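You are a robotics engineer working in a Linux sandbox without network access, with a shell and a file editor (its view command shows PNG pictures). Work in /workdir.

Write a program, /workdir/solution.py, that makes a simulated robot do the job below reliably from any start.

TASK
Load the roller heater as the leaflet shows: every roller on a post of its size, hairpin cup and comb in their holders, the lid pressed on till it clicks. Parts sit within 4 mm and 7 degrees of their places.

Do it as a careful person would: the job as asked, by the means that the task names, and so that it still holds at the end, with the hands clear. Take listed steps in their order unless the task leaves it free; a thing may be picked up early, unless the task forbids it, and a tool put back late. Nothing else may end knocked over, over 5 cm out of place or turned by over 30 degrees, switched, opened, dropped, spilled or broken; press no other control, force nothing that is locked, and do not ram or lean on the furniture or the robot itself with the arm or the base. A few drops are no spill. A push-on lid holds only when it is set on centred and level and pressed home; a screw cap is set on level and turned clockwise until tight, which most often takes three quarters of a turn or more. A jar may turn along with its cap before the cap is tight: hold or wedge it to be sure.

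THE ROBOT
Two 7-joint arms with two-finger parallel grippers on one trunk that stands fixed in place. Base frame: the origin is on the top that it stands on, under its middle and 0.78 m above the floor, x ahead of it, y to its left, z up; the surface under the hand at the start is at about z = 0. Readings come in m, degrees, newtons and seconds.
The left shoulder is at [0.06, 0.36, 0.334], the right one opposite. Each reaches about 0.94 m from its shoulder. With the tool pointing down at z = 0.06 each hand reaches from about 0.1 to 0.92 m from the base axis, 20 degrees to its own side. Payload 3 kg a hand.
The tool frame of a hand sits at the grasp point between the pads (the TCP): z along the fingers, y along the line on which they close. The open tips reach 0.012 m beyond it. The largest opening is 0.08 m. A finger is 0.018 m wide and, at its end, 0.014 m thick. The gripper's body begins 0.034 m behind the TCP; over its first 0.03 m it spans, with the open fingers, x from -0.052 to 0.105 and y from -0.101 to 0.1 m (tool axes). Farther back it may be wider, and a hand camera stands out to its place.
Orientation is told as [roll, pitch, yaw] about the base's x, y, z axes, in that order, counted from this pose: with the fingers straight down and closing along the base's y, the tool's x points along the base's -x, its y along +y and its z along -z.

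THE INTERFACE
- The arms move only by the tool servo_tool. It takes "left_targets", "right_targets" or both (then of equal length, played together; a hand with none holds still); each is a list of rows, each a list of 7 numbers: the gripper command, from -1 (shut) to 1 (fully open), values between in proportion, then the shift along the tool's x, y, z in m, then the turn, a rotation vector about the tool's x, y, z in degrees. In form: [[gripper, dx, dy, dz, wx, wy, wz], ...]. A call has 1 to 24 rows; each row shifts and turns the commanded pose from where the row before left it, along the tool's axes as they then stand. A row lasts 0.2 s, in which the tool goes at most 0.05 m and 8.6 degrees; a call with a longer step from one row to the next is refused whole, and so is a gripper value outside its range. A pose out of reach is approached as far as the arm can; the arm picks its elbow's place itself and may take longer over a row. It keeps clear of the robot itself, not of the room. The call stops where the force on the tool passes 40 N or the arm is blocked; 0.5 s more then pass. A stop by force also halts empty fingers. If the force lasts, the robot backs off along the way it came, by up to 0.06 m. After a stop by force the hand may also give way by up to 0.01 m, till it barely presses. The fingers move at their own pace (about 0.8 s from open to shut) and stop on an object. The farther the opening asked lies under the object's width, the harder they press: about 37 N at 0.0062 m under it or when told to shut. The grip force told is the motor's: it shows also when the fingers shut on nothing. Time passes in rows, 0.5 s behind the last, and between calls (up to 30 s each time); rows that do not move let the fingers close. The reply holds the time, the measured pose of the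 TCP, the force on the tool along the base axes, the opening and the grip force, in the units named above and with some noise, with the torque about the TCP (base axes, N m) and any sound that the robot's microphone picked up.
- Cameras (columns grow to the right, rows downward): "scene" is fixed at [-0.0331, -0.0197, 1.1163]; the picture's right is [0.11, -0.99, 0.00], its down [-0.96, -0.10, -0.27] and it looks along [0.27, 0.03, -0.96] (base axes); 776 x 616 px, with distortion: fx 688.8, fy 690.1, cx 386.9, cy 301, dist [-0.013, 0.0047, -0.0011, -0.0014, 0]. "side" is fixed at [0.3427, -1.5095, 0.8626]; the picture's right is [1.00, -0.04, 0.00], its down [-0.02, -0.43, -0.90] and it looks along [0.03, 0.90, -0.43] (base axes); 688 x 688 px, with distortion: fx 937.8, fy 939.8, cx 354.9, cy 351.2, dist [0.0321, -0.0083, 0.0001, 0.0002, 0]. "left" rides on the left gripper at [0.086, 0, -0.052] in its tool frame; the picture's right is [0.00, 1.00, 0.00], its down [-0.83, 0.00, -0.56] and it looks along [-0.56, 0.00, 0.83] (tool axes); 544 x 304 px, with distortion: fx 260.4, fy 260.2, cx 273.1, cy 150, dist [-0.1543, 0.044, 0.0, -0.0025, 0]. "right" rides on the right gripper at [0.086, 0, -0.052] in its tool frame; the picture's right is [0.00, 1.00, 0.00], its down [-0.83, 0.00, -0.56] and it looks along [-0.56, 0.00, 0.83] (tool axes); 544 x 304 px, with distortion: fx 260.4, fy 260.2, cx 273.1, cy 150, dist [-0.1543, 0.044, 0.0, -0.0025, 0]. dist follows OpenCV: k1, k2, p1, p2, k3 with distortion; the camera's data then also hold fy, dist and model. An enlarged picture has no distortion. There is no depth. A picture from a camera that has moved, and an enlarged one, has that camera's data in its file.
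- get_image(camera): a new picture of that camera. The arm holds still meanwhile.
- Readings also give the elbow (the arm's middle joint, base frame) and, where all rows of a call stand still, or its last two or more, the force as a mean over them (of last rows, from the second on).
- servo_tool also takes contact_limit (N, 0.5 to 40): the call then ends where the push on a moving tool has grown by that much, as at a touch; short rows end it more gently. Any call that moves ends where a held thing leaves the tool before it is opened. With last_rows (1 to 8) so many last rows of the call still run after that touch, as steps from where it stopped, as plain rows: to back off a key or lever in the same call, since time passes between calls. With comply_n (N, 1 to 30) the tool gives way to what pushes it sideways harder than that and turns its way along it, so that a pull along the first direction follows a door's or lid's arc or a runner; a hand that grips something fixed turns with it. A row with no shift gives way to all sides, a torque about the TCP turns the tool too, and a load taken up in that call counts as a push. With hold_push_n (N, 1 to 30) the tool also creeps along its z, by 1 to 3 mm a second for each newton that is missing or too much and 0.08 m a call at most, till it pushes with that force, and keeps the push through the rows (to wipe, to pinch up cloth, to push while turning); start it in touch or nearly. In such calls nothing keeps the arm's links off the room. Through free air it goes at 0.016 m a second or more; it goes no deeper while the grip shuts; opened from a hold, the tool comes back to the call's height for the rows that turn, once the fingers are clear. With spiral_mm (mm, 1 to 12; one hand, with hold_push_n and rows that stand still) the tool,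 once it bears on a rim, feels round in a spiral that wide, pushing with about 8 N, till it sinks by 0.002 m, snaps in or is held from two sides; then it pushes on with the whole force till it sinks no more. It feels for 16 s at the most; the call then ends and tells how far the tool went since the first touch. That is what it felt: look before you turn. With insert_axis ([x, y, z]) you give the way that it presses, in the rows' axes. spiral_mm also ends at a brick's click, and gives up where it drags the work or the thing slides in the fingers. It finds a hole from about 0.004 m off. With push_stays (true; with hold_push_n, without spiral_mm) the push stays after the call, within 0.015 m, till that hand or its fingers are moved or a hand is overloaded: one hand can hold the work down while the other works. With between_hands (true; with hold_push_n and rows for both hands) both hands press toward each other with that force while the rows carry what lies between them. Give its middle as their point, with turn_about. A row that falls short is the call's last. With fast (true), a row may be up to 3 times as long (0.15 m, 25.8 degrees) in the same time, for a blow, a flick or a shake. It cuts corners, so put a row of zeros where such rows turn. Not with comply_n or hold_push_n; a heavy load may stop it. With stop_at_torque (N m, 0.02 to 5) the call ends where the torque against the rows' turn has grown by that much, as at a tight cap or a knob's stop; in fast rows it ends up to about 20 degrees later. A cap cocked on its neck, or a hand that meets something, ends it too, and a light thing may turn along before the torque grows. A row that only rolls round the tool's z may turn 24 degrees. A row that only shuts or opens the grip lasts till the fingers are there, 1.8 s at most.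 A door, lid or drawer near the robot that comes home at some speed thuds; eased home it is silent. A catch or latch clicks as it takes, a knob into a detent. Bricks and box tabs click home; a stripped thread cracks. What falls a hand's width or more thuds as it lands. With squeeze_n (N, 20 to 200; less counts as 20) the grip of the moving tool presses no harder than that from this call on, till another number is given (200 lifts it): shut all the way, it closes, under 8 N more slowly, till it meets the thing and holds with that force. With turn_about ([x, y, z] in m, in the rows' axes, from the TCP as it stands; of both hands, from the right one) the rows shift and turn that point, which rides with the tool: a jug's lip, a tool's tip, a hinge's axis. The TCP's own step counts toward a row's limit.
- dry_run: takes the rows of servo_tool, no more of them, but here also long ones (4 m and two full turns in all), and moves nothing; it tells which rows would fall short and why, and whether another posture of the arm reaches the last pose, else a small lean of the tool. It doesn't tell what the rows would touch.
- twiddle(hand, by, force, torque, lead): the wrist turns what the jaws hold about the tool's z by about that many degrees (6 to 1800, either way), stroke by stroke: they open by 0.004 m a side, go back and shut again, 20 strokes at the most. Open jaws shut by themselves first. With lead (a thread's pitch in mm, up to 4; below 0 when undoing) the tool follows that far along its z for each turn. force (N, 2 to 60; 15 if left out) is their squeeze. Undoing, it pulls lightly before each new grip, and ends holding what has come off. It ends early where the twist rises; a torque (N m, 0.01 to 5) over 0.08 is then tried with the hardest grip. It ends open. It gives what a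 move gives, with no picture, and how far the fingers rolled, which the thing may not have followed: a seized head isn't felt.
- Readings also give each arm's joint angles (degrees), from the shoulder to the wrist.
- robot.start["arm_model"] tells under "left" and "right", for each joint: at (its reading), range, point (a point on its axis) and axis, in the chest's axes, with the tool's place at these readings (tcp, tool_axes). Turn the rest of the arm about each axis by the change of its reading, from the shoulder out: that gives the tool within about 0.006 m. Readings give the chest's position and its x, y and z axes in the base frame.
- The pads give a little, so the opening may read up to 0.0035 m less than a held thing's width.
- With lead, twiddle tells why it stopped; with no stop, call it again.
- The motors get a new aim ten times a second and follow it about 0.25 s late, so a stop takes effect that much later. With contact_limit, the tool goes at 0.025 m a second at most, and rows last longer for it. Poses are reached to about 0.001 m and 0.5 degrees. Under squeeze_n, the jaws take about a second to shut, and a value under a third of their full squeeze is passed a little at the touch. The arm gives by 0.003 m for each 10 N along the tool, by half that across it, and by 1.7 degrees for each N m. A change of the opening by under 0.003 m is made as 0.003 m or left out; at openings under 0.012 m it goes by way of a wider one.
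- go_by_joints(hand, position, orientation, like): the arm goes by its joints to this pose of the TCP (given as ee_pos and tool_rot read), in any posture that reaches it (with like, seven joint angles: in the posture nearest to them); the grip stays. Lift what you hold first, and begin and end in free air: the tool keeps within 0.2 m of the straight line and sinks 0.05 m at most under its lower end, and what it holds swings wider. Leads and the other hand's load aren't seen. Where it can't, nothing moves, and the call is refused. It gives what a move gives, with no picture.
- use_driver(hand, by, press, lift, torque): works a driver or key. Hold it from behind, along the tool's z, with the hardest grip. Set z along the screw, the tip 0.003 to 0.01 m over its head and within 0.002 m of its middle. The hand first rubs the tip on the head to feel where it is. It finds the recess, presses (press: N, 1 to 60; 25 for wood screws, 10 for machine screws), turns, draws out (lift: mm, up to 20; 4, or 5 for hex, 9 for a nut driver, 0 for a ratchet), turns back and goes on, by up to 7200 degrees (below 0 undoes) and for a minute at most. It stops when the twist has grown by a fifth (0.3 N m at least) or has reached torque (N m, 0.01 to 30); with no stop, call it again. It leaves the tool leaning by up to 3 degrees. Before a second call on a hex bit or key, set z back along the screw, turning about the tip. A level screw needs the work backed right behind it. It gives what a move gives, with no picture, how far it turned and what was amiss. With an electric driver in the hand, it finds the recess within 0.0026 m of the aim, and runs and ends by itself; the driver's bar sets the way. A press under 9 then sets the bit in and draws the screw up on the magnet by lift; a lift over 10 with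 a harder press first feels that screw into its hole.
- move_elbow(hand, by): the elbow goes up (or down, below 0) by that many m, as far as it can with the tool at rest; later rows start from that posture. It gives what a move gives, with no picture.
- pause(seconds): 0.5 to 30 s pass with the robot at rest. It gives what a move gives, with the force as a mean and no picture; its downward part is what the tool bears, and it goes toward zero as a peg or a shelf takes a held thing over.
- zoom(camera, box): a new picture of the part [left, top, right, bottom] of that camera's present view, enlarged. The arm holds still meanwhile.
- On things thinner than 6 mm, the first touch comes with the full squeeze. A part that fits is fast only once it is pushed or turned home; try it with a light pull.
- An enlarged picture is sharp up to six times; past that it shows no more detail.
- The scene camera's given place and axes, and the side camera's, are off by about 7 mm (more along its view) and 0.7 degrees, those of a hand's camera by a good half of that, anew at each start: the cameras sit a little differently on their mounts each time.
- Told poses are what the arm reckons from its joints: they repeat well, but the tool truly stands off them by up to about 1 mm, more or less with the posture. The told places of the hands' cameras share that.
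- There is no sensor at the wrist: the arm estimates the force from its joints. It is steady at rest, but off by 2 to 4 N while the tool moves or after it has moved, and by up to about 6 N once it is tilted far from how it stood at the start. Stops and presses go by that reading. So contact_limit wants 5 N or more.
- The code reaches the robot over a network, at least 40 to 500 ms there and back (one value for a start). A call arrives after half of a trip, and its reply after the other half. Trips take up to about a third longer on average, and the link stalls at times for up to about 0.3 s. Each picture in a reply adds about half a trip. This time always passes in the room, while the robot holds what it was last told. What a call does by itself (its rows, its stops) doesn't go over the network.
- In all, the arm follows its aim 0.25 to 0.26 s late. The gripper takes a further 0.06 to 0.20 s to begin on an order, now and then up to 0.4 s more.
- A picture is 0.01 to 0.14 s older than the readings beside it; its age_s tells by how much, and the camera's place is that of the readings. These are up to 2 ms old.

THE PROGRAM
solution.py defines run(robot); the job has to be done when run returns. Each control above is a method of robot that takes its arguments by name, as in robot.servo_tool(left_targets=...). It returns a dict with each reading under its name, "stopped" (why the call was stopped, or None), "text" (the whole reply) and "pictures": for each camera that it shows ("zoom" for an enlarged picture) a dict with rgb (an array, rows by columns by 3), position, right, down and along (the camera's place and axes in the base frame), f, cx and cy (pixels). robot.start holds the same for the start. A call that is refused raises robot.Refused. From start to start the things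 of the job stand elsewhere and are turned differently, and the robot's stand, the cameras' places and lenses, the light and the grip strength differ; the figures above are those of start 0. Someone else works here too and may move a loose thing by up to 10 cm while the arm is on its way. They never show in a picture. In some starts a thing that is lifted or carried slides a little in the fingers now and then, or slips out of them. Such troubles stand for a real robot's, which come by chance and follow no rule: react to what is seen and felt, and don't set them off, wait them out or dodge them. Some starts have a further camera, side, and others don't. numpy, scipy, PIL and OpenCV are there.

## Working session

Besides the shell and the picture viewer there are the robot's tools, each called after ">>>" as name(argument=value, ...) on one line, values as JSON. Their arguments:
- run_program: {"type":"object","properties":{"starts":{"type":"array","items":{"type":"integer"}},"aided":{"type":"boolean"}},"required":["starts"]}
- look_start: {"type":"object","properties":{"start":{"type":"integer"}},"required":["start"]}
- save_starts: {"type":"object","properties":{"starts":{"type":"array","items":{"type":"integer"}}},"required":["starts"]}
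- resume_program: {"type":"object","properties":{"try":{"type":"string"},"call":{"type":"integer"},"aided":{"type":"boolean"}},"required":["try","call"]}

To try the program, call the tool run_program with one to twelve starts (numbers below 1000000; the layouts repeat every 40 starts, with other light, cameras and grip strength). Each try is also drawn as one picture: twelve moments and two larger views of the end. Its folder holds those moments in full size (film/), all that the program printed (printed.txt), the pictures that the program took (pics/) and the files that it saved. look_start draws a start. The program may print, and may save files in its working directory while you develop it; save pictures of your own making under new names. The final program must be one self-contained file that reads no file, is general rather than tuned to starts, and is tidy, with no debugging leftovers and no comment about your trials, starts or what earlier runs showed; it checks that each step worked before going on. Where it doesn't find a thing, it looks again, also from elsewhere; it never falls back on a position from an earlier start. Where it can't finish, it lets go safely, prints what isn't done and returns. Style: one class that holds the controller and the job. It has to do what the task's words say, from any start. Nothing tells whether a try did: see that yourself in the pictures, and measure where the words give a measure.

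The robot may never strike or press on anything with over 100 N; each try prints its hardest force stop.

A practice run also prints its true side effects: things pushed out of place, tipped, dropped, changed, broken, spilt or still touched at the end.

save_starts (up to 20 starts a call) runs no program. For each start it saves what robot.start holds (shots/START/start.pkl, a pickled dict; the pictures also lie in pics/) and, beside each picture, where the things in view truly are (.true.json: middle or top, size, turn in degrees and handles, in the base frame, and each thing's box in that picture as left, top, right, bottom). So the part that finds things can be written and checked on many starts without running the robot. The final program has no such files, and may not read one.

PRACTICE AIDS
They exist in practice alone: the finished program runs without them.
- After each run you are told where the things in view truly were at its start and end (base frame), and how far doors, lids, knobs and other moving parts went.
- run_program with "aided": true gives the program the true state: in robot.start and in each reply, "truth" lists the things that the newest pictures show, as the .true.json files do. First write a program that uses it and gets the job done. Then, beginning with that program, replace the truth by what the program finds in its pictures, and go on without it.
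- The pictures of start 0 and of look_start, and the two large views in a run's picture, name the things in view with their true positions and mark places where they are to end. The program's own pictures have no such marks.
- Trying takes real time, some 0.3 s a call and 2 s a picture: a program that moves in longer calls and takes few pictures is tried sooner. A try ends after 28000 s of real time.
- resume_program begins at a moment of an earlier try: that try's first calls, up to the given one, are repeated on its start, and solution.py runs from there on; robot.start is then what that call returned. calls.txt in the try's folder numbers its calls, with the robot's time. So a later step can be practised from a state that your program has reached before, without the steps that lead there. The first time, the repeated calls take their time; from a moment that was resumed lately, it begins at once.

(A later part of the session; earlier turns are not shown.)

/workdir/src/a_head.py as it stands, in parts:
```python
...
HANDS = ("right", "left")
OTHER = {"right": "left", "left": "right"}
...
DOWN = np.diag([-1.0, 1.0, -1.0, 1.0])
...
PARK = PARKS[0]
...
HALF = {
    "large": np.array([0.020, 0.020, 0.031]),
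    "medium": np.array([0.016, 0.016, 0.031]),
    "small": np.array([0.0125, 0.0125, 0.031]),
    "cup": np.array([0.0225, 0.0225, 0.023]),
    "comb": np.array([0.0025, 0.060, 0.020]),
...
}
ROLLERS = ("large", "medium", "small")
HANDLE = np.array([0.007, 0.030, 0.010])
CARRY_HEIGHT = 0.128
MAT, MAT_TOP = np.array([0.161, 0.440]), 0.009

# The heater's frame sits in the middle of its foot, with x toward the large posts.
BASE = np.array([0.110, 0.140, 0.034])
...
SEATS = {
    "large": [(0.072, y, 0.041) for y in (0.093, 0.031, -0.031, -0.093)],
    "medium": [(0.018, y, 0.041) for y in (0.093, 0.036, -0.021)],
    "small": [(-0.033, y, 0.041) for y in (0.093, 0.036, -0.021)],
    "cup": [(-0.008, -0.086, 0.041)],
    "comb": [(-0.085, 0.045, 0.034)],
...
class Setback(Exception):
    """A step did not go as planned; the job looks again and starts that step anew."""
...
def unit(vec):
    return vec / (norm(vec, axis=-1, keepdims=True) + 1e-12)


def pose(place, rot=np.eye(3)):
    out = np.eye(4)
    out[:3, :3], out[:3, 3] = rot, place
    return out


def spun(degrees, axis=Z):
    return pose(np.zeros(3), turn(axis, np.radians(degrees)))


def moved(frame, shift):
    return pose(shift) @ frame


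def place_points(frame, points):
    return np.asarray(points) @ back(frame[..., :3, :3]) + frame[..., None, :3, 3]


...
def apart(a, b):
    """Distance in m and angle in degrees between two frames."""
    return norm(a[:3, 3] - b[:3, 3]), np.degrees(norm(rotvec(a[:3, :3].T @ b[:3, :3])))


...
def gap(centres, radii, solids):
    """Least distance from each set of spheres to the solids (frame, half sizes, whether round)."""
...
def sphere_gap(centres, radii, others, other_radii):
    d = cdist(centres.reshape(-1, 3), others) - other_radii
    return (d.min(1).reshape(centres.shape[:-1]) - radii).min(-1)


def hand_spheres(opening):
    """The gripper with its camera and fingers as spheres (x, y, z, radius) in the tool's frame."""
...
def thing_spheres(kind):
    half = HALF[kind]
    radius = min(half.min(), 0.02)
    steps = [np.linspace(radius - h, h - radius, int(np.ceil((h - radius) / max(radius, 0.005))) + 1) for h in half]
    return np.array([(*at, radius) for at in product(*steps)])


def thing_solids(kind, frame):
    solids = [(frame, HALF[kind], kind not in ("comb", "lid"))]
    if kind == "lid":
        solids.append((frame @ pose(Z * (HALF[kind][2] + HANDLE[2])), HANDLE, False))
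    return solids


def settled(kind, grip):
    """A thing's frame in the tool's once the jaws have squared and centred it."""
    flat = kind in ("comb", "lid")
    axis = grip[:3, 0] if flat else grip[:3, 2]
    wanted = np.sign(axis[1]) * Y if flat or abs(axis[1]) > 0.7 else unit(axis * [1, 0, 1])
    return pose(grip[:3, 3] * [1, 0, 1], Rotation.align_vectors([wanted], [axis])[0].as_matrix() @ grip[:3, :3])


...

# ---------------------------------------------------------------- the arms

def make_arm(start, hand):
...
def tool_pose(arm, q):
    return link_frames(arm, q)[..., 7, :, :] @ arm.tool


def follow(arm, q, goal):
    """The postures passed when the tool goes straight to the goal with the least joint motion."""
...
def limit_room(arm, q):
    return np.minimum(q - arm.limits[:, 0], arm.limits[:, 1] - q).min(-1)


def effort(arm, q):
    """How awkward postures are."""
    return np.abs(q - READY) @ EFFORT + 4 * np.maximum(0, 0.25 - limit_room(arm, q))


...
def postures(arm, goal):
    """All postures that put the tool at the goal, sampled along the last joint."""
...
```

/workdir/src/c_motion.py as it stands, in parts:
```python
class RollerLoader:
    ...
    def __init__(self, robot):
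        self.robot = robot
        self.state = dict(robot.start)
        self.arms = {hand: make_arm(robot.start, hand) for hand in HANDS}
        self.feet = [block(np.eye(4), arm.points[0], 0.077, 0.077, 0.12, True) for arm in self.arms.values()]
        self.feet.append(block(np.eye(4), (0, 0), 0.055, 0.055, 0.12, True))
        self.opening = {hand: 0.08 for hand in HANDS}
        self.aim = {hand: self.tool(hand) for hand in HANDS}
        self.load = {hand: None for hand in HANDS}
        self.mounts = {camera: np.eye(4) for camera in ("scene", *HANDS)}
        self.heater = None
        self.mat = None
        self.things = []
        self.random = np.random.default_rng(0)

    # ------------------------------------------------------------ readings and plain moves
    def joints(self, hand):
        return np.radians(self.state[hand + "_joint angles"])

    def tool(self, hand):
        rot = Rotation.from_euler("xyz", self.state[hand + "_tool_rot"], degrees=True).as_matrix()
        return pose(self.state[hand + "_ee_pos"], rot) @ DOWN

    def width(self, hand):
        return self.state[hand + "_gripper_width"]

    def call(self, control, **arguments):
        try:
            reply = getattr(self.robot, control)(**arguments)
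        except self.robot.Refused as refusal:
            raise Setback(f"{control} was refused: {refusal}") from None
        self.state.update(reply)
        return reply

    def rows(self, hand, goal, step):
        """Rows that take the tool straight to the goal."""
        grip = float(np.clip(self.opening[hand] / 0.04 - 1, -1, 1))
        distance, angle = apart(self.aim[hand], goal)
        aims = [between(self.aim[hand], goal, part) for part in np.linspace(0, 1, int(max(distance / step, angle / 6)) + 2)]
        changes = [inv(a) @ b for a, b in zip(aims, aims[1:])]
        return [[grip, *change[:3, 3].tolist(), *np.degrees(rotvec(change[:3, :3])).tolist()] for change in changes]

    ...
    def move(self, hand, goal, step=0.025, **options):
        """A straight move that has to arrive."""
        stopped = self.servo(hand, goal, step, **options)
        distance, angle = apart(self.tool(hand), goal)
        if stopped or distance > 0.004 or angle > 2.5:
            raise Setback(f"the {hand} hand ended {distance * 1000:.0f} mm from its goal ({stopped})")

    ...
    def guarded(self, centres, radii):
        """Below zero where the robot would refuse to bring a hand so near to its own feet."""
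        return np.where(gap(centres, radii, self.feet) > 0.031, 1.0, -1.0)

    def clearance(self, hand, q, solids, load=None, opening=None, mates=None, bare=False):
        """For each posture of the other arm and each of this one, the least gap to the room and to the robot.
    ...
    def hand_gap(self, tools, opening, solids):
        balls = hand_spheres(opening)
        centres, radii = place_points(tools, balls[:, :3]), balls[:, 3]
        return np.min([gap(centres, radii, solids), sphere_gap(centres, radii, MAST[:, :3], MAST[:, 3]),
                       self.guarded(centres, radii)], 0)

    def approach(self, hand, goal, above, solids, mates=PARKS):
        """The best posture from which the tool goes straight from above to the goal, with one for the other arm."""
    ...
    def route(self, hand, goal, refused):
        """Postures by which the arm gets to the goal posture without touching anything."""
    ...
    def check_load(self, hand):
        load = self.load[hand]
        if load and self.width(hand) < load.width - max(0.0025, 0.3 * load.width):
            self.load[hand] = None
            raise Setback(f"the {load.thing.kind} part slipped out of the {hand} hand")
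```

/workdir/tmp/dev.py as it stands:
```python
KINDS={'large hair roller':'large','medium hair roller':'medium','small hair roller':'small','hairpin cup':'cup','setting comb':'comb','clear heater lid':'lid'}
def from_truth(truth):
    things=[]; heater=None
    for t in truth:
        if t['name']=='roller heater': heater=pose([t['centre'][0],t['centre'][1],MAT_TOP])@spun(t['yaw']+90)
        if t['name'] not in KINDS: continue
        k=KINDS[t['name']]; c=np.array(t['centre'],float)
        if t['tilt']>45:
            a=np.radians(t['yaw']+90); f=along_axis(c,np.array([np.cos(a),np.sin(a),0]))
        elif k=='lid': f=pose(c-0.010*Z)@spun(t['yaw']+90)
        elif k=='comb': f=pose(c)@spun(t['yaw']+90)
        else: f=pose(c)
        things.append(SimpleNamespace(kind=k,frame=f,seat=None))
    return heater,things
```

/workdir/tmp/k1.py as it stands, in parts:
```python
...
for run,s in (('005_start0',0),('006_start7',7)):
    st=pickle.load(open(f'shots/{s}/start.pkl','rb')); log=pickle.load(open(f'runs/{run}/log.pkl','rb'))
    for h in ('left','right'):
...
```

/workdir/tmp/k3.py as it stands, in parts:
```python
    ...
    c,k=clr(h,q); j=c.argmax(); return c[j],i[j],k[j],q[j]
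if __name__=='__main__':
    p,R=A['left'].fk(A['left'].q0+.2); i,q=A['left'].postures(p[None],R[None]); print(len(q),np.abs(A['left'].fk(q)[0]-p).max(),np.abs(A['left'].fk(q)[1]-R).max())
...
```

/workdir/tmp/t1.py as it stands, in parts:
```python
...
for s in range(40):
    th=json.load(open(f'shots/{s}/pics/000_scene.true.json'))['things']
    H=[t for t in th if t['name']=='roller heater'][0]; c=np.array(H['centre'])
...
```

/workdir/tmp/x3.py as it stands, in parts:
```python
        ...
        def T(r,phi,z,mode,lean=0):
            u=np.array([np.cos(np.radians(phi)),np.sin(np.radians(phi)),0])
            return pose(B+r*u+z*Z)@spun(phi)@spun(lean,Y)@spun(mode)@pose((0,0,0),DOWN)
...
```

```bash
cd /workdir && rm src/e_job.py && cat > src/d_plan.py <<'E'
    # ------------------------------------------------------------ planning grasps and placings

    def options(self, hands, tools, costs, opening, solids, heights, least_gap):
        """Ways to bring a hand straight down to one of the tool poses, the best first."""
        tools = np.array(tools)
        room = np.min([self.hand_gap(moved(tools, lift * Z), opening, solids) for lift in (0, 0.01, 0.025, 0.05)], 0)
        ranked = costs + 250 * np.maximum(0, 0.012 - room) + self.random.uniform(0, self.setbacks, len(tools))
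        order = [i for i in np.argsort(ranked, kind="stable") if room[i] > least_gap]
        for first in range(0, min(len(order), 160), 16):
            found = []
            for i, hand in product(order[first:first + 16], hands):
                plans = (self.approach(hand, tools[i], moved(tools[i], height * Z), solids) for height in heights)
                plan = next(filter(None, plans), None)
                if plan:
                    plan.index, plan.gap = i, room[i]
                    plan.cost += ranked[i] + self.random.uniform(0, self.setbacks)
                    found.append(plan)
            yield from sorted(found, key=lambda plan: plan.cost)

    def pick(self, thing, grasps, without=(), surround=True):
        """The best way to take the thing with one of the grasps, or None."""
        if not grasps:
            return None
        frames, costs = (np.array(column) for column in zip(*grasps))
        opening = span(thing.kind, frames[0]) + 0.016
        solids = self.solids([thing, *without], surround)
        plan = next(self.options(HANDS, thing.frame @ frames, costs, opening, solids, (0.11, 0.075, 0.05), 0.002), None)
        if plan:
            plan.thing, plan.grasp, plan.opening, plan.clear_of = thing, frames[plan.index], opening, None
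        return plan

    def seat_frame(self, kind, index):
        return self.heater @ pose(np.add(SEATS[kind][index], HALF[kind][2] * Z))

    def free_seats(self, kind):
        taken = {thing.seat for thing in self.things if thing.kind == kind}
        return [index for index in range(len(SEATS[kind])) if index not in taken]

    def seat_choices(self, kind, grip):
        """Free seats, turns and heights of release for a held thing, with the tool's poses and their costs."""
        spins = (0, 180) if kind in FLAT else range(0, 360, 15)
        choices = list(product(self.free_seats(kind), spins, RELEASE.get(kind, (0, 0.012, 0.024))))
        tools = [moved(self.seat_frame(kind, seat), lift * Z) @ spun(spin) @ inv(grip) for seat, spin, lift in choices]
        return choices, np.array(tools), np.array([0.5 * seat + 250 * lift for seat, _, lift in choices])

    def seating(self, hand):
        """The best way to bring what the hand holds to a free seat, or None."""
        thing, grip = self.load[hand].thing, self.load[hand].grip
        choices, tools, costs = self.seat_choices(thing.kind, grip)
        height = CARRY_HEIGHT - MAT_TOP - SEATS[thing.kind][0][2]
        opening = self.load[hand].width + 0.006
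        plan = next(self.options([hand], tools, costs, opening, self.solids(), (height,), 0.001), None)
        if plan:
            plan.seat, plan.spin, plan.lift = choices[plan.index]
        return plan

    def grasp_groups(self, thing):
        """Grasps after which the thing can go to its seat, can be passed to the other hand, or has to be set down."""
        kind, solids, verdicts = thing.kind, self.solids([thing]), {}
        direct, passed, grasps = [], [], grasps_on(kind, thing.frame)
        for grasp, cost in grasps:
            grip = settled(kind, inv(grasp))
            key = tuple(np.round(grip[:3, 2:], 3).ravel())
            if key not in verdicts:
                _, tools, costs = self.seat_choices(kind, grip)
                room = self.hand_gap(tools, span(kind, grasp) + 0.006, solids) if grip[2, 2] < -0.45 else 0 * costs
                seatings = (costs + 250 * np.maximum(0, 0.012 - room))[room > 0.003]
                verdicts[key] = seatings, [extra for _, extra in takeovers(kind, inv(grip))]
            for group, extras in zip((direct, passed), verdicts[key]):
                if len(extras):
                    group.append((grasp, cost + min(extras)))
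        if kind not in ROLLERS:
            return direct, passed, grasps if kind == "cup" else [], []
        return direct, passed, grasps, lengthwise_grasps(kind, thing.frame)

    def choose(self, things):
        """A way to take one of the things, or else to take away something that is in the way."""
        groups = [self.grasp_groups(thing) for thing in things]
        for surround, level in product((True, False), range(4)):
            for thing, group in zip(things, groups):
                plan = self.pick(thing, group[level], (), surround)
                if plan:
                    return plan
            for (thing, group), other in product(zip(things, groups), self.things):
                if other.seat is None and other is not thing and other.kind != "comb" \
                        and apart(thing.frame, other.frame)[0] < 0.14 + HALF[other.kind][0]:
                    wanted = self.pick(thing, group[level], [other], surround)
                    plan = wanted and self.pick(other, grasps_on(other.kind, other.frame), (), surround)
                    if plan:
                        plan.clear_of = wanted
                        return plan
        raise Setback(f"no way to take the {things[0].kind} part")

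    def meeting(self, giver):
        """The best postures of both arms for passing the load to the other hand, or None."""
        taker, solids = OTHER[giver], self.solids()
        grasp = inv(self.load[giver].grip)
        tops = sorted(takeovers(self.load[giver].thing.kind, grasp), key=lambda top: top[1])[:8]
        choices, best = [], None
        for top, extra in tops * (240 // max(len(tops), 1)):
            # The two tools form a V, which is headed, tilted and placed at random.
            up = -unit(grasp[:3, 2] + top[:3, 2] - 0.05 * grasp[:3, 0])
            side = unit(np.cross(up, grasp[:3, 2] - top[:3, 2]))
            vee = pose(np.zeros(3), np.column_stack([np.cross(side, up), side, up]))
            x, y, z, heading, tilt, roll = self.random.uniform([-0.07, -0.15, 0.18, 0, -30, -15],
                                                               [0.02, 0.15, 0.26, 360, 30, 15])
            frame = pose([self.mat[0, 3] + x, y, z]) @ spun(heading) @ spun(tilt, Y) @ spun(roll, X) @ inv(vee)
            if self.hand_gap(frame @ np.array([grasp, top]), 0.05, solids).min() > 0.02:
                strains = [effort(self.arms[hand], postures(self.arms[hand], frame @ tool)).min(initial=99)
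                           for hand, tool in ((giver, grasp), (taker, top))]
                choices.append((sum(strains) + extra, extra, frame, top))
        for bound, extra, frame, top in sorted(choices, key=lambda choice: choice[0])[:40]:
            if bound > (best.cost - 0.3 if best else 99):
                break
            offer = self.approach(giver, frame @ grasp, frame @ grasp @ pose(-0.07 * Z), solids, [PARK])
            take = offer and self.approach(taker, frame @ top, frame @ top @ pose(-0.07 * Z), solids, [offer.low])
            if take and (not best or offer.cost + take.cost + extra < best.cost):
                best = SimpleNamespace(offer=offer, take=take, top=top, cost=offer.cost + take.cost + extra)
        return best

    def resting(self, hand):
        """The best way to set the load down on a free part of the mat, or None."""
        load, solids = self.load[hand], self.solids()
        kind, old = load.thing.kind, load.thing.frame
        axis = np.sign(old[2, 2]) * Z if abs(old[2, 2]) > 0.7 else unit(old[:3, 2] * [1, 1, 0])
        rest = pose(np.zeros(3), Rotation.align_vectors([axis], [old[:3, 2]])[0].as_matrix() @ old[:3, :3])
        height = HALF[kind][2] if axis[2] else HALF[kind][0]
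        spots = np.array([self.mat @ pose([x, y, height]) @ rest
                          for x, y in product(np.linspace(-0.105, 0.09, 14), np.linspace(-0.39, 0.39, 40))])
        balls = thing_spheres(kind)
        centres = place_points(spots, balls[:, :3])
        room = gap(centres, balls[:, 3], [solid for solid in solids if solid[0][2, 3] > 0])
        room = np.minimum(room, gap(centres, balls[:, 3], self.feet) - 0.05)
        if load.clear_of:
            wanted = hand_spheres(load.clear_of.opening)
            for tool in (load.clear_of.goal, moved(load.clear_of.goal, 0.04 * Z)):
                room = np.minimum(room, sphere_gap(centres, balls[:, 3], place_points(tool, wanted[:, :3]), wanted[:, 3]))
        costs = 5 * norm(spots[:, :3, 3] - old[:3, 3], axis=1) - 60 * np.minimum(room, 0.02 if kind == "lid" else 0.08)
        best = [i for i in np.argsort(costs) if room[i] > 0.008][:12]
        spins = [0] if kind == "lid" else range(0, 360, 30)
        frames = [pose(spots[i, :3, 3]) @ spun(spin) @ pose((0, 0, 0), spots[i, :3, :3]) for i in best for spin in spins]
        if not frames:
            return None
        tools = [frame @ inv(load.grip) for frame in frames]
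        heights = (0.03,) if kind == "lid" else (0.08, 0.05)
        return next(self.options([hand], tools, np.repeat(costs[best], len(spins)), load.width + 0.012, solids,
                                 heights, 0.002), None)

E
cat > src/f_job.py <<'E'
    # ------------------------------------------------------------ handling

    def close_on(self, hand, thing, grasp, opening):
        """Shuts the fingers and checks that they hold the thing."""
        self.grip(hand, 0, squeeze_n=SQUEEZE.get(thing.kind, 40))
        if abs(self.width(hand) - span(thing.kind, grasp) + 0.0005) > 0.003:
            self.grip(hand, opening)
            raise Setback(f"the {hand} hand did not get hold of the {thing.kind} part")
        self.load[hand] = SimpleNamespace(thing=thing, grip=settled(thing.kind, inv(self.tool(hand)) @ thing.frame),
                                          width=self.width(hand), clear_of=None, passed=False)

    def release(self, hand, room):
        """Opens the fingers by that much and goes up."""
        load, self.load[hand] = self.load[hand], None
        load.thing.frame = self.tool(hand) @ load.grip
        self.grip(hand, min(0.08, load.width + room))
        self.move(hand, moved(self.tool(hand), 0.05 * Z))

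    def take(self, plan):
        """Looks at the thing from close by, grips it and lifts it."""
        hand, thing = plan.hand, plan.thing
        self.travel(OTHER[hand], plan.mate)
        self.grip(hand, plan.opening)
        self.travel(hand, plan.q)
        views = [self.look(hand)]
        self.sight(thing, views, required=False)
        if not self.reachable(hand, thing.frame @ plan.grasp):
            raise Setback(f"the {hand} hand does not reach the {thing.kind} part")
        self.move(hand, moved(thing.frame @ plan.grasp, 0.04 * Z))
        self.sight(thing, views + [self.look(hand)])
        goal = thing.frame @ plan.grasp
        if self.hand_gap(goal, plan.opening, self.solids([thing], False)) < 0:
            raise Setback(f"no room for the fingers at the {thing.kind} part")
        self.move(hand, moved(goal, 0.025 * Z))
        self.move(hand, goal, contact_limit=10)
        self.close_on(hand, thing, plan.grasp, plan.opening)
        self.load[hand].clear_of = plan.clear_of
        height = 0.03 if thing.kind == "lid" and plan.clear_of else plan.above[2, 3] - plan.goal[2, 3]
        self.move(hand, moved(goal, height * Z))
        self.check_load(hand)

    def hand_over(self, meeting):
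        """Passes the load to the other hand, which takes it by its top."""
        giver, taker = meeting.offer.hand, meeting.take.hand
        load = self.load[giver]
        opening = span(load.thing.kind, meeting.top) + 0.016
        self.travel(taker, PARK)
        self.travel(giver, meeting.offer.low)
        self.grip(taker, opening)
        self.travel(taker, meeting.take.q)
        try:
            self.sight_load(giver, [self.look(taker), self.look(giver)])
            load.thing.frame = self.tool(giver) @ load.grip
            goal = load.thing.frame @ meeting.top
            self.move(taker, goal @ pose(-0.03 * Z))
            self.check_load(giver)
            self.move(taker, goal, contact_limit=10)
            self.close_on(taker, load.thing, meeting.top, opening)
        except Setback:
            self.servo(taker, meeting.take.above)
            raise
        self.load[giver], self.load[taker].passed = None, True
        self.grip(giver, load.width + 0.016)
        self.move(giver, meeting.offer.above)
        self.servo(taker, goal @ pose(-0.03 * Z))
        self.travel(giver, PARK)

    def set_down(self, hand):
        plan = self.resting(hand)
        if not plan:
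            raise Setback(f"no free place for the {self.load[hand].thing.kind} part")
        self.travel(OTHER[hand], plan.mate)
        self.travel(hand, plan.q)
        self.move(hand, moved(plan.goal, 0.015 * Z))
        self.servo(hand, moved(plan.goal, -0.004 * Z), step=0.005, contact_limit=6)
        self.check_load(hand)
        self.release(hand, 0.012)

    def seat(self, plan):
        """Lowers the load into its seat until it rests there, and lets it go."""
        hand, load = plan.hand, self.load[plan.hand]
        kind = load.thing.kind
        self.travel(OTHER[hand], plan.mate)
        self.travel(hand, plan.q)
        view = self.look(hand)
        self.sight_heater(view)
        self.sight_load(hand, [view])
        goal = self.seat_frame(kind, plan.seat) @ spun(plan.spin) @ inv(load.grip)
        self.move(hand, moved(goal, (self.tool(hand)[2, 3] - goal[2, 3]) * Z))
        self.check_load(hand)
        self.servo(hand, moved(goal, (ENTRY.get(kind, 0.044) + 0.008) * Z), contact_limit=7)
        self.servo(hand, moved(goal, (plan.lift or -0.004) * Z), step=0.005, contact_limit=7)
        self.check_load(hand)
        left = self.tool(hand)[2, 3] - goal[2, 3] - plan.lift
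        if left > 0.006:
            raise Setback(f"the {kind} part stopped {left * 1000:.0f} mm above its seat")
        if kind == "lid":
            self.press_home(hand)
        load.thing.seat = plan.seat
        self.release(hand, 0.006)
        load.thing.frame = self.seat_frame(kind, plan.seat)

    def press_home(self, hand):
        """Presses the lid down until it clicks."""
        still = self.rows(hand, self.aim[hand], 1)
        for force in (15, 24, 30):
            reply = self.call("servo_tool", **{hand + "_targets": still * 10}, hold_push_n=force)
            self.aim[hand] = self.tool(hand)
            if "click" in reply["text"]:
                return
        raise Setback("the lid did not click")

    def deliver(self, hand):
        """Takes the next step with what the hand holds."""
        load = self.load[hand]
        plan = not load.clear_of and self.seating(hand)
        meeting = not (plan or load.clear_of or load.passed) and self.meeting(hand)
        if plan:
            self.seat(plan)
        elif meeting:
            self.hand_over(meeting)
        else:
            self.set_down(hand)

    def withdraw(self):
        """Lifts a hand that is down among the things."""
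        for hand in HANDS:
            tool, load = self.tool(hand), self.load[hand]
            lowest = (tool @ load.grip)[2, 3] - HALF[load.thing.kind][2] if load else tool[2, 3] - 0.02
            if lowest < CARRY_HEIGHT - 0.005:
                self.servo(hand, moved(tool, (CARRY_HEIGHT - lowest) * Z))

    def park(self):
        for hand in sorted(HANDS, key=lambda hand: self.tool(hand)[2, 3]):
            self.travel(hand, PARK)

    # ------------------------------------------------------------ the job

    def step(self):
        """Does the next step of the job; tells whether there was one."""
        for hand in HANDS:
            if self.load[hand]:
                self.deliver(hand)
                return True
        self.park()
        self.survey()
        kind = next((kind for kind in SEATS if self.free_seats(kind)), None)
        if kind is None:
            return False
        loose = [thing for thing in self.things if thing.kind == kind and thing.seat is None]
        if not loose:
            raise Setback(f"a {kind} part is missing")
        standing = [thing for thing in loose if thing.frame[2, 2] > 0.7]
        if not standing:
            loose = [loose[self.setbacks % len(loose)]]
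            self.inspect(loose[0])
        self.take(self.choose(standing or loose))
        return True

    def run(self):
        for hand in HANDS:
            self.servo(hand, moved(self.tool(hand), [-0.08, 0, 0.1]), 0.045)
        self.prepare()
        seated = 0
        while self.setbacks < 8:
            try:
                if not self.step():
                    break
            except Setback as setback:
                print(f"Setback: {setback}")
                self.setbacks += 1
                self.withdraw()
            if sum(thing.seat is not None for thing in self.things) > seated:
                seated, self.setbacks = seated + 1, 0
E
python - <<'E'
s=open('/workdir/src/a_head.py').read()
s=s.replace('''ROLLERS = ("large", "medium", "small")
''','''ROLLERS = ("large", "medium", "small")
FLAT = ("comb", "lid")
SQUEEZE = {"cup": 25}
RELEASE = {"cup": (0, 0.005), "comb": (0, 0.003, 0.006), "lid": (0,)}
ENTRY = {"cup": 0.012, "comb": 0.014, "lid": 0.075}
''')
s=s.replace('kind not in ("comb", "lid")','kind not in FLAT').replace('kind in ("comb", "lid")','kind in FLAT')
s=s.replace('''# ---------------------------------------------------------------- the arms
''','''# ---------------------------------------------------------------- grasps, as tool poses in a thing's frame

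def span(kind, grasp):
    """The width of a thing between the fingers."""
    if kind == "lid":
        return 2 * HANDLE[0]
    return 2 * HALF[kind][2 if abs(grasp[2, 1]) > 0.7 else 0]


def top_grasps(kind):
    """Grasps at a thing's top, each with its cost."""
    top, leans = HALF[kind][2], range(-60, 61, 12)
    if kind == "lid":
        return [(pose((top + 0.0145) * Z) @ spun(spin) @ DOWN, 0) for spin in (90, 270)]
    if kind == "comb":
        return [(pose(-top * Z) @ spun(roll, Y) @ pose([0, offset, 2 * top - 0.003]) @ spun(spin) @ DOWN @ spun(lean, Y),
                 30 * abs(offset) + abs(roll) / 5 + abs(lean) / 20)
                for offset, roll, spin, lean in product(np.linspace(-0.052, 0.052, 7), (0, 8, -8), (90, 270), leans)]
    return [(pose((top - 0.011) * Z) @ spun(spin) @ DOWN @ spun(lean, Y), abs(lean) / 15)
            for spin, lean in product(range(0, 360, 15), leans)]


def from_above(kind, frame):
    """The tool straight over the middle of a lying roller, closing across it."""
    up = unit(frame[2, :3] * [1, 1, 0])
    return pose(max(0.001, 0.0165 - HALF[kind][0]) * up, np.column_stack([Z, np.cross(-up, Z), -up]))


def grasps_on(kind, frame):
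    """Grasps from above on a thing as it stands or lies."""
    if frame[2, 2] > 0.7:
        return top_grasps(kind)
    if frame[2, 2] < -0.7:
        return [(spun(180, X) @ grasp, cost) for grasp, cost in top_grasps(kind)]
    return [(pose(offset * Z) @ spun(roll) @ from_above(kind, frame) @ spun(lean, Y) @ spun(flip),
             abs(lean) / 40 + abs(roll) / 12)
            for offset, roll, flip, lean in product((-0.019, -0.012, 0, 0.019), (0, 12, -12), (0, 180), range(-45, 46, 9))]


def lengthwise_grasps(kind, frame):
    if abs(frame[2, 2]) > 0.7:
        return []
    return [(from_above(kind, frame) @ spun(spin) @ spun(lean, Y), abs(lean) / 40)
            for spin, lean in product((90, 270), range(-45, 46, 9))]


def takeovers(kind, grasp):
    """Top grasps for a second hand that stay clear of the first one's grasp, each with its cost."""
    if kind in ("cup", "lid") or abs(grasp[2, 1]) > 0.7:
        return []
    top, first, second = HALF[kind][2], hand_spheres(span(kind, grasp)), hand_spheres(2 * HALF[kind][0] + 0.016)
    places = [pose([0, y, top - 0.003]) for y in (0, 0.02, -0.02)] if kind == "comb" else [pose((top - 0.009) * Z)]
    spins = (90, 270) if kind == "comb" else range(0, 360, 30)
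    tops, leans = zip(*[(place @ spun(spin) @ DOWN @ spun(lean, Y), lean)
                        for place, spin, lean in product(places, spins, (0, 12, -12))])
    room = sphere_gap(place_points(np.array(tops), second[:, :3]), second[:, 3],
                      place_points(grasp, first[:, :3]), first[:, 3])
    return [(top, 300 * max(0, 0.016 - free) + abs(lean) / 10) for top, lean, free in zip(tops, leans, room) if free > 0.005]


# ---------------------------------------------------------------- the arms
''')
open('/workdir/src/a_head.py','w').write(s)
s=open('/workdir/src/c_motion.py').read()
s=s.replace('''        self.things = []
''','''        self.things = []
        self.setbacks = 0
''')
open('/workdir/src/c_motion.py','w').write(s)
E
cat > tmp/t3.py <<'E'
import sys,json,pickle,time,glob
exec(''.join(open(f).read() for f in sorted(glob.glob('src/*.py')))); exec(open('tmp/dev.py').read())
np.set_printoptions(precision=3,suppress=True,linewidth=170)
class Off(RollerLoader):
    def setq(self,h,q):
        self.state[h+'_joint angles']=np.degrees(q); T=tool_pose(self.arms[h],q); self.state[h+'_ee_pos']=T[:3,3]
        self.state[h+'_tool_rot']=Rotation.from_matrix((T@DOWN)[:3,:3]).as_euler('xyz',degrees=True); self.aim[h]=T
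    def travel(self,h,g):
        if np.abs(g-self.joints(h)).max()<.03: return
        st=self.route(h,g,[]); L=np.linalg.norm(np.diff([self.joints(h)]+st,axis=0),axis=1).sum(); D=np.linalg.norm(g-self.joints(h))
        if L>D+1.5: self.log.append(f'[long {len(st)} {L:.1f}/{D:.1f}]')
        self.setq(h,g)
    def servo(self,h,goal,step=0,**o):
        p=follow(self.arms[h],self.joints(h),goal)
        if p is None: return 'unreachable'
        self.setq(h,p[-1])
    def grip(self,h,o,**k):
        self.opening[h]=o; self.state[h+'_gripper_width']=o or self.w
    def close_on(self,h,t,g,o): self.w=span(t.kind,g); super().close_on(h,t,g,o)
    def reachable(self,*a): return True
    def look(self,*a): pass
    def sight(self,*a,**k): pass
    sight_load=sight_heater=inspect=survey=prepare=press_home=sight
    def take(self,p):
        self.log.append(f"\n  {p.thing.kind} {p.thing.frame[:2,3]} {'LY' if abs(p.thing.frame[2,2])<.7 else ''} {'ASIDE' if p.clear_of else ''} "+d(p)+(f' off {p.grasp[:3,3]}' if p.thing.kind=='comb' or abs(p.thing.frame[2,2])<.7 else '')); super().take(p)
    def seat(self,p): self.log.append(f'| seat lift {p.lift} '+d(p)); super().seat(p)
    def hand_over(self,m): self.log.append(f'\n      MEET {m.cost:.1f} {m.offer.goal[:3,3]} {m.offer.goal[:3,2]} {np.degrees(m.offer.low).round().astype(int).tolist()} {np.degrees(m.take.low).round().astype(int).tolist()}'); super().hand_over(m)
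    def set_down(self,h):
        t=self.load[h].thing; super().set_down(h); t.frame[2,3]+=.004; self.log.append(f'| SETDOWN {t.frame[:3,3]}')
def make(s):
    st=pickle.load(open(f'shots/{s}/start.pkl','rb')); R=Off(SimpleNamespace(start=st)); R.log=[]
    R.heater,R.things=from_truth(json.load(open(f'shots/{s}/pics/000_scene.true.json'))['things']); R.mat=R.heater@pose([.03,0,0])
    return R
def d(p): return f"{p.hand[0]} c{p.cost:.1f} gap {p.gap*1000:.0f} room {p.room*1000:.0f} lean {np.degrees(np.arccos(min(1,-p.goal[2,2]))):.0f}"
if __name__=='__main__':
  flip=int(sys.argv[1]); full=int(sys.argv[2])
  for s in map(int,sys.argv[3:]):
    R=make(s); t0=time.time()
    for t in R.things:
        if flip and abs(t.frame[2,2])<.7: t.frame=t.frame@spun(180,X)
    R.run(); lines=' '.join(R.log).split('\n')
    if not full: lines=[l for l in lines if any(k in l for k in ('LY','ASIDE','MEET','comb','long','SETDOWN')) or 'lean 0' not in l.split('|')[0]]
    print(s,'seated',sum(t.seat is not None for t in R.things),'t %.0f'%(time.time()-t0),'\n'.join(lines),flush=True)
E
export OMP_NUM_THREADS=1 OPENBLAS_NUM_THREADS=1; (python tmp/t3.py 0 1 0 > tmp/o0.txt 2>&1 & python tmp/t3.py 0 0 4 22 > tmp/o1.txt 2>&1; wait); cat tmp/o0.txt tmp/o1.txt
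```

```text
Setback: no clear way for the left arm
Setback: no clear way for the left arm
Setback: no clear way for the left arm
Setback: no clear way for the left arm
Setback: no clear way for the left arm
Setback: no clear way for the left arm
Setback: no clear way for the left arm
Setback: no clear way for the left arm
Setback: no clear way for the left arm
Setback: no clear way for the left arm
Setback: no clear way for the left arm
Setback: no clear way for the left arm
Setback: no clear way for the left arm
Setback: no clear way for the left arm
0 seated 11 t 143 
  large [ 0.265 -0.239]   l c1.3 gap 23 room 36 lean 0 | seat lift 0 l c0.6 gap 12 room 89 lean 0 
  large [ 0.334 -0.093]   r c1.1 gap 19 room 85 lean 0 | seat lift 0 r c1.2 gap 12 room 78 lean 0 
  large [ 0.407 -0.164]   r c1.5 gap 20 room 84 lean 0 | seat lift 0 r c1.7 gap 12 room 78 lean 0 
  large [ 0.478 -0.091]   r c2.0 gap 17 room 83 lean 0 | seat lift 0 r c2.0 gap 12 room 78 lean 0 
  medium [ 0.222 -0.328]   l c3.6 gap 33 room 28 lean 12 | seat lift 0 l c1.9 gap 11 room 69 lean 12 
  medium [ 0.479 -0.162]   r c1.2 gap 25 room 84 lean 0 | seat lift 0 r c1.7 gap 11 room 76 lean 0 
  medium [ 0.173 -0.178] LY  l c11.7 gap 5 room 23 lean 29 off [-0.001 -0.     0.019] 
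  medium [ 0.173 -0.178] LY  l c12.8 gap 5 room 23 lean 29 off [-0.001 -0.     0.019] 
  medium [ 0.173 -0.178] LY  l c13.1 gap 5 room 23 lean 29 off [-0.001 -0.     0.019] 
  medium [ 0.173 -0.178] LY  l c13.1 gap 5 room 23 lean 29 off [-0.001 -0.     0.019] 
  medium [ 0.173 -0.178] LY  l c16.4 gap 5 room 23 lean 29 off [-0.001 -0.     0.019] 
  medium [ 0.173 -0.178] LY  l c12.8 gap 5 room 23 lean 29 off [-0.001 -0.     0.019] 
  medium [ 0.173 -0.178] LY  l c17.9 gap 5 room 22 lean 29 off [-0.001 -0.     0.019] | seat lift 0.024 l c21.8 gap 2 room 25 lean 63 
  small [ 0.335 -0.165]   r c1.4 gap 40 room 101 lean 0 | seat lift 0 r c1.3 gap 10 room 70 lean 0 
  small [ 0.406 -0.092]   r c1.4 gap 28 room 67 lean 0 | seat lift 0 r c1.6 gap 10 room 76 lean 0 
  small [ 0.174 -0.24 ] LY  r c4.1 gap 10 room 60 lean 45 off [-0.004  0.     0.019] | seat lift 0 r c4.6 gap 10 room 29 lean 45 
  cup [ 0.409 -0.236]   r c1.2 gap 30 room 60 lean 0 | seat lift 0 r c1.3 gap 9 room 69 lean 0 
  lid [0.397 0.405]  ASIDE l c1.4 gap 92 room 134 lean 0 | SETDOWN [0.458 0.394 0.051] 
  comb [0.252 0.38 ]   l c6.2 gap 19 room 56 lean 60 off [0.    0.052 0.017] | seat lift 0 l c4.9 gap 11 room 27 lean 60 | seat lift 0.003 l c6.3 gap 14 room 27 lean 60 | seat lift 0 l c6.6 gap 11 room 27 lean 60 | seat lift 0 l c8.2 gap 11 room 27 lean 60 | seat lift 0.006 l c9.1 gap 14 room 19 lean 60 | seat lift 0 l c9.6 gap 11 room 27 lean 60 | seat lift 0 l c8.0 gap 11 room 27 lean 60 | seat lift 0.003 l c10.9 gap 14 room 27 lean 60
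Setback: the right hand ended 35 mm from its goal (unreachable)
Setback: no clear way for the right arm
Setback: no clear way for the right arm
Setback: no clear way for the right arm
4 seated 13 t 62 
  large [ 0.199 -0.291]   l c4.0 gap 8 room 33 lean 12 | seat lift 0 l c1.6 gap 12 room 87 lean 12 
  medium [ 0.312 -0.381]   l c4.8 gap 6 room 32 lean 12 | seat lift 0 l c2.4 gap 11 room 82 lean 12 
  small [ 0.252 -0.381]   l c8.2 gap 6 room 7 lean 12 | seat lift 0 l c2.9 gap 10 room 69 lean 12 
  lid [0.343 0.35 ]  ASIDE r c0.9 gap 92 room 67 lean 0 | SETDOWN [0.403 0.338 0.052] 
  comb [0.198 0.328]   l c9.0 gap 9 room 12 lean 48 off [ 0.    -0.052  0.017] | seat lift 0.006 l c6.3 gap 2 room 3 lean 48 
22 seated 13 t 45 
  large [ 0.111 -0.222] LY  l c3.0 gap 8 room 30 lean 18 off [-0.001  0.     0.   ] | SETDOWN [ 0.22  -0.21   0.029] 
  large [ 0.22 -0.21] LY  l c7.8 gap 8 room 2 lean 29 off [-0.001 -0.     0.019] | seat lift 0 l c3.5 gap 12 room 51 lean 63 
  small [ 0.122 -0.094] LY  l c3.1 gap 11 room 8 lean 9 off [-0.004  0.    -0.019] 
      MEET 3.3 [ 0.345 -0.016  0.245] [-0.76  -0.259 -0.596] [16, 12, 21, 122, 38, 83, -127] [45, -27, 8, 166, 1, 10, 27] | seat lift 0 r c2.0 gap 10 room 78 lean 0 
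  lid [0.355 0.342]  ASIDE r c0.8 gap 92 room 76 lean 0 | SETDOWN [0.415 0.33  0.052] 
  comb [0.21 0.32]   r c8.1 gap 21 room 30 lean 36 off [ 0.    -0.052  0.017] | seat lift 0 r c3.7 gap 4 room 20 lean 36 
```

```bash
cd /workdir && python - <<'E'
s=open('src/d_plan.py').read()
a=s.index('    def grasp_groups'); b=s.index('    def choose')
s=s[:a]+'''    def grasp_groups(self, thing):
        """Grasps from which the thing gets to its seat, directly or by the other hand, and those for setting it down."""
        kind, solids, extras = thing.kind, self.solids([thing]), {}
        onward, grasps = [], grasps_on(kind, thing.frame)
        for grasp, cost in grasps:
            grip = settled(kind, inv(grasp))
            key = tuple(np.round(grip[:3, 2:], 3).ravel())
            if key not in extras:
                extras[key] = [PASSING_COST + extra for _, extra in takeovers(kind, inv(grip))]
                _, tools, costs = self.seat_choices(kind, grip)
                room = self.hand_gap(tools, span(kind, grasp) + 0.006, solids) if len(tools) else costs
                extras[key] += list((costs + 250 * np.maximum(0, 0.012 - room))[room > 0.003])
            if extras[key]:
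                onward.append((grasp, cost + min(extras[key])))
        if kind not in ROLLERS:
            return onward, grasps if kind == "cup" else [], []
        return onward, grasps, lengthwise_grasps(kind, thing.frame)

'''+s[b:]
s=s.replace('product((True, False), range(4))','product((True, False), range(3))')
s=s.replace('''        choices = list(product(self.free_seats(kind), spins, RELEASE.get(kind, (0, 0.012, 0.024))))
''','''        lean = np.degrees(np.arccos(np.clip(-grip[2, 2], -1, 1)))
        choices = list(product(self.free_seats(kind), spins, RELEASE.get(kind, (0, 0.012)))) if lean < 52 else []
''').replace('''np.array([0.5 * seat + 250 * lift for seat, _, lift in choices])''','''np.array([0.5 * seat + 250 * lift + lean / 20 for seat, _, lift in choices])''')
s=s.replace('''        plan = next(self.options([hand], tools, costs, opening, self.solids(), (height,), 0.001), None)
        if plan:''','''        plan = choices and next(self.options([hand], tools, costs, opening, self.solids(), (height,), 0.001), None)
        if plan:''')
open('src/d_plan.py','w').write(s)
s=open('src/a_head.py').read()
s=s.replace('''CARRY_HEIGHT = 0.128
''','''CARRY_HEIGHT = 0.128
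PASSING_COST = 3
''')
open('src/a_head.py','w').write(s)
s=open('src/f_job.py').read()
s=s.replace('''        meeting = not (plan or load.clear_of or load.passed) and self.meeting(hand)
        if plan:
            self.seat(plan)
        elif meeting:
            self.hand_over(meeting)
        else:''','''        easy = plan and plan.cost < 2.5 * PASSING_COST
        meeting = not (easy or load.clear_of or load.passed) and self.meeting(hand)
        if meeting:
            self.hand_over(meeting)
        elif plan:
            self.seat(plan)
        else:''')
open('src/f_job.py','w').write(s)
s=open('src/c_motion.py').read()
s=s.replace('''        return np.where(gap(centres, radii, self.feet) > 0.031, 1.0, -1.0)
''','''        room = gap(centres, radii, self.feet) - 0.031
        return np.where(room > 0, 1.0, room)
''')
open('src/c_motion.py','w').write(s)
s=open('tmp/t3.py').read()
s=s.replace('''        st=self.route(h,g,[]); L''','''        try: st=self.route(h,g,[])
        except Setback:
            q=np.array([self.joints(h),g]); print('NOWAY',h,self.load[h] and self.load[h].thing.kind,np.degrees(q).round(),self.clearance(h,q,self.solids(),self.load[h]),limit_room(self.arms[h],q),tool_pose(self.arms[h],q)[:,:3,3],np.degrees(self.joints(OTHER[h])).round())
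            print(self.clearance(h,np.linspace(*q,25),self.solids(),self.load[h])); raise
        L''')
open('tmp/t3.py','w').write(s)
E
export OMP_NUM_THREADS=1 OPENBLAS_NUM_THREADS=1; (python tmp/t3.py 0 0 0 > tmp/o0.txt 2>&1 & python tmp/t3.py 0 0 4  > tmp/o1.txt 2>&1; wait); head -c 3500 tmp/o0.txt; head -c 3500 tmp/o1.txt
```

```text
0 seated 13 t 41 
  medium [ 0.222 -0.328]   l c4.2 gap 33 room 28 lean 12 | seat lift 0 l c2.5 gap 11 room 69 lean 12 
  medium [ 0.173 -0.178] LY  l c4.7 gap 11 room 49 lean 0 off [-0.001  0.    -0.019] 
      MEET 3.1 [ 0.371 -0.046  0.242] [ 0.176 -0.346 -0.922] [58, -5, -5, 148, 13, 15, -47] [13, -17, 10, 162, 98, 63, -3] | seat lift 0 r c2.1 gap 11 room 78 lean 0 
  small [ 0.174 -0.24 ] LY  r c6.4 gap 10 room 60 lean 45 off [-0.004  0.     0.019] | seat lift 0 r c6.8 gap 10 room 29 lean 45 
  lid [0.397 0.405]  ASIDE l c1.4 gap 92 room 134 lean 0 | SETDOWN [0.441 0.494 0.051] 
  comb [0.252 0.38 ]   r c7.6 gap 13 room 38 lean 14 off [ 0.005 -0.052  0.017] | seat lift 0.006 r c4.4 gap 6 room 62 lean 12 
NOWAY right None [[ -35.  -25.    0.  115.    0.   90.  -35.]
 [-122.   13.  126.  164.  155.  -26.  -93.]] [[0.117 0.015]] [1.03  0.115] [[ 0.399 -0.597  0.531]
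 [ 0.252 -0.381  0.135]] [-35. -25.   0. 115.   0.  90. -35.]
[[ 0.117  0.073  0.034  0.004 -0.012 -0.036 -0.05  -0.044 -0.042 -0.038 -0.035 -0.031 -0.025 -0.02  -0.009 -0.005 -0.011 -0.027 -0.037 -0.031 -0.023 -0.012  0.009
   0.021  0.015]]
Setback: no clear way for the right arm
NOWAY right None [[ -35.  -25.    0.  115.    0.   90.  -35.]
 [-122.   13.  126.  164.  155.  -26.  -93.]] [[0.117 0.015]] [1.03  0.115] [[ 0.399 -0.597  0.531]
 [ 0.252 -0.381  0.135]] [-35. -25.   0. 115.   0.  90. -35.]
[[ 0.117  0.073  0.034  0.004 -0.012 -0.036 -0.05  -0.044 -0.042 -0.038 -0.035 -0.031 -0.025 -0.02  -0.009 -0.005 -0.011 -0.027 -0.037 -0.031 -0.023 -0.012  0.009
   0.021  0.015]]
Setback: no clear way for the right arm
NOWAY right None [[ -35.  -25.    0.  115.    0.   90.  -35.]
 [-122.   13.  126.  164.  155.  -26. -108.]] [[0.117 0.016]] [1.03  0.115] [[ 0.399 -0.597  0.531]
 [ 0.252 -0.381  0.135]] [-35. -25.   0. 115.   0.  90. -35.]
[[ 0.117  0.073  0.033  0.003 -0.013 -0.037 -0.05  -0.043 -0.042 -0.039 -0.036 -0.033 -0.028 -0.024 -0.014 -0.009 -0.009 -0.025 -0.036 -0.032 -0.027 -0.015  0.006
   0.021  0.016]]
Setback: no clear way for the right arm
NOWAY right None [[ -35.  -25.    0.  115.    0.   90.  -35.]
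 [-122.   13.  126.  164.  155.  -26. -108.]] [[0.117 0.016]] [1.03  0.115] [[ 0.399 -0.597  0.531]
 [ 0.252 -0.381  0.135]] [-35. -25.   0. 115.   0.  90. -35.]
[[ 0.117  0.073  0.033  0.003 -0.013 -0.037 -0.05  -0.043 -0.042 -0.039 -0.036 -0.033 -0.028 -0.024 -0.014 -0.009 -0.009 -0.025 -0.036 -0.032 -0.027 -0.015  0.006
   0.021  0.016]]
Setback: no clear way for the right arm
NOWAY right None [[ -35.  -25.    0.  115.    0.   90.  -35.]
 [-122.   13.  126.  164.  155.  -26. -108.]] [[0.117 0.016]] [1.03  0.115] [[ 0.399 -0.597  0.531]
 [ 0.252 -0.381  0.135]] [-35. -25.   0. 115.   0.  90. -35.]
[[ 0.117  0.073  0.033  0.003 -0.013 -0.037 -0.05  -0.043 -0.042 -0.039 -0.036 -0.033 -0.028 -0.024 -0.014 -0.009 -0.009 -0.025 -0.036 -0.032 -0.027 -0.015  0.006
   0.021  0.016]]
Setback: no clear way for the right arm
Setback: the right hand ended 50 mm from its goal (unreachable)
NOWAY right small [[  24.   10.  -47.  167. -133.  -10.  -40.]
 [  73.   11.   -4.  130.    1.   40. -142.]] [[0.005 0.033]] [0.129 0.773] [[ 0.252 -0.381  0.06 ]
 [ 0.25   0.141  0.179]] [-35. -25.   0. 115.   0.  90. -35.]
[[ 0.005  0.007  0.005  0.006  0.009  0.015  0.02   0.026  0.02   0.01   0.003 -0.002 -0.003 -0.003  0.001  0.008  0.017  0.03   0.045  0.026  0.012 -0.002  0.008
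   0.011  0.033]]
Setback: no clear way for the right arm
4 seated 13 t 73 
  large [ 0.199 -0.291]   l c4.6 gap 8 room 33 lean 12 | seat lift 0 l c2.2 gap 12 room 87 lean 12 
  lid [0.343 0.35 ]  ASIDE r c0.9 gap 92 room 67 lean 0 | SETDOWN [0.403 0.338 0.052] 
  comb [0.198 0.328]   l c11.4 gap 9 room 12 lean 48 off [ 0.    -0.052  0.017] | seat lift 0.006 l c8.7 gap 2 room 3 lean 48 
```

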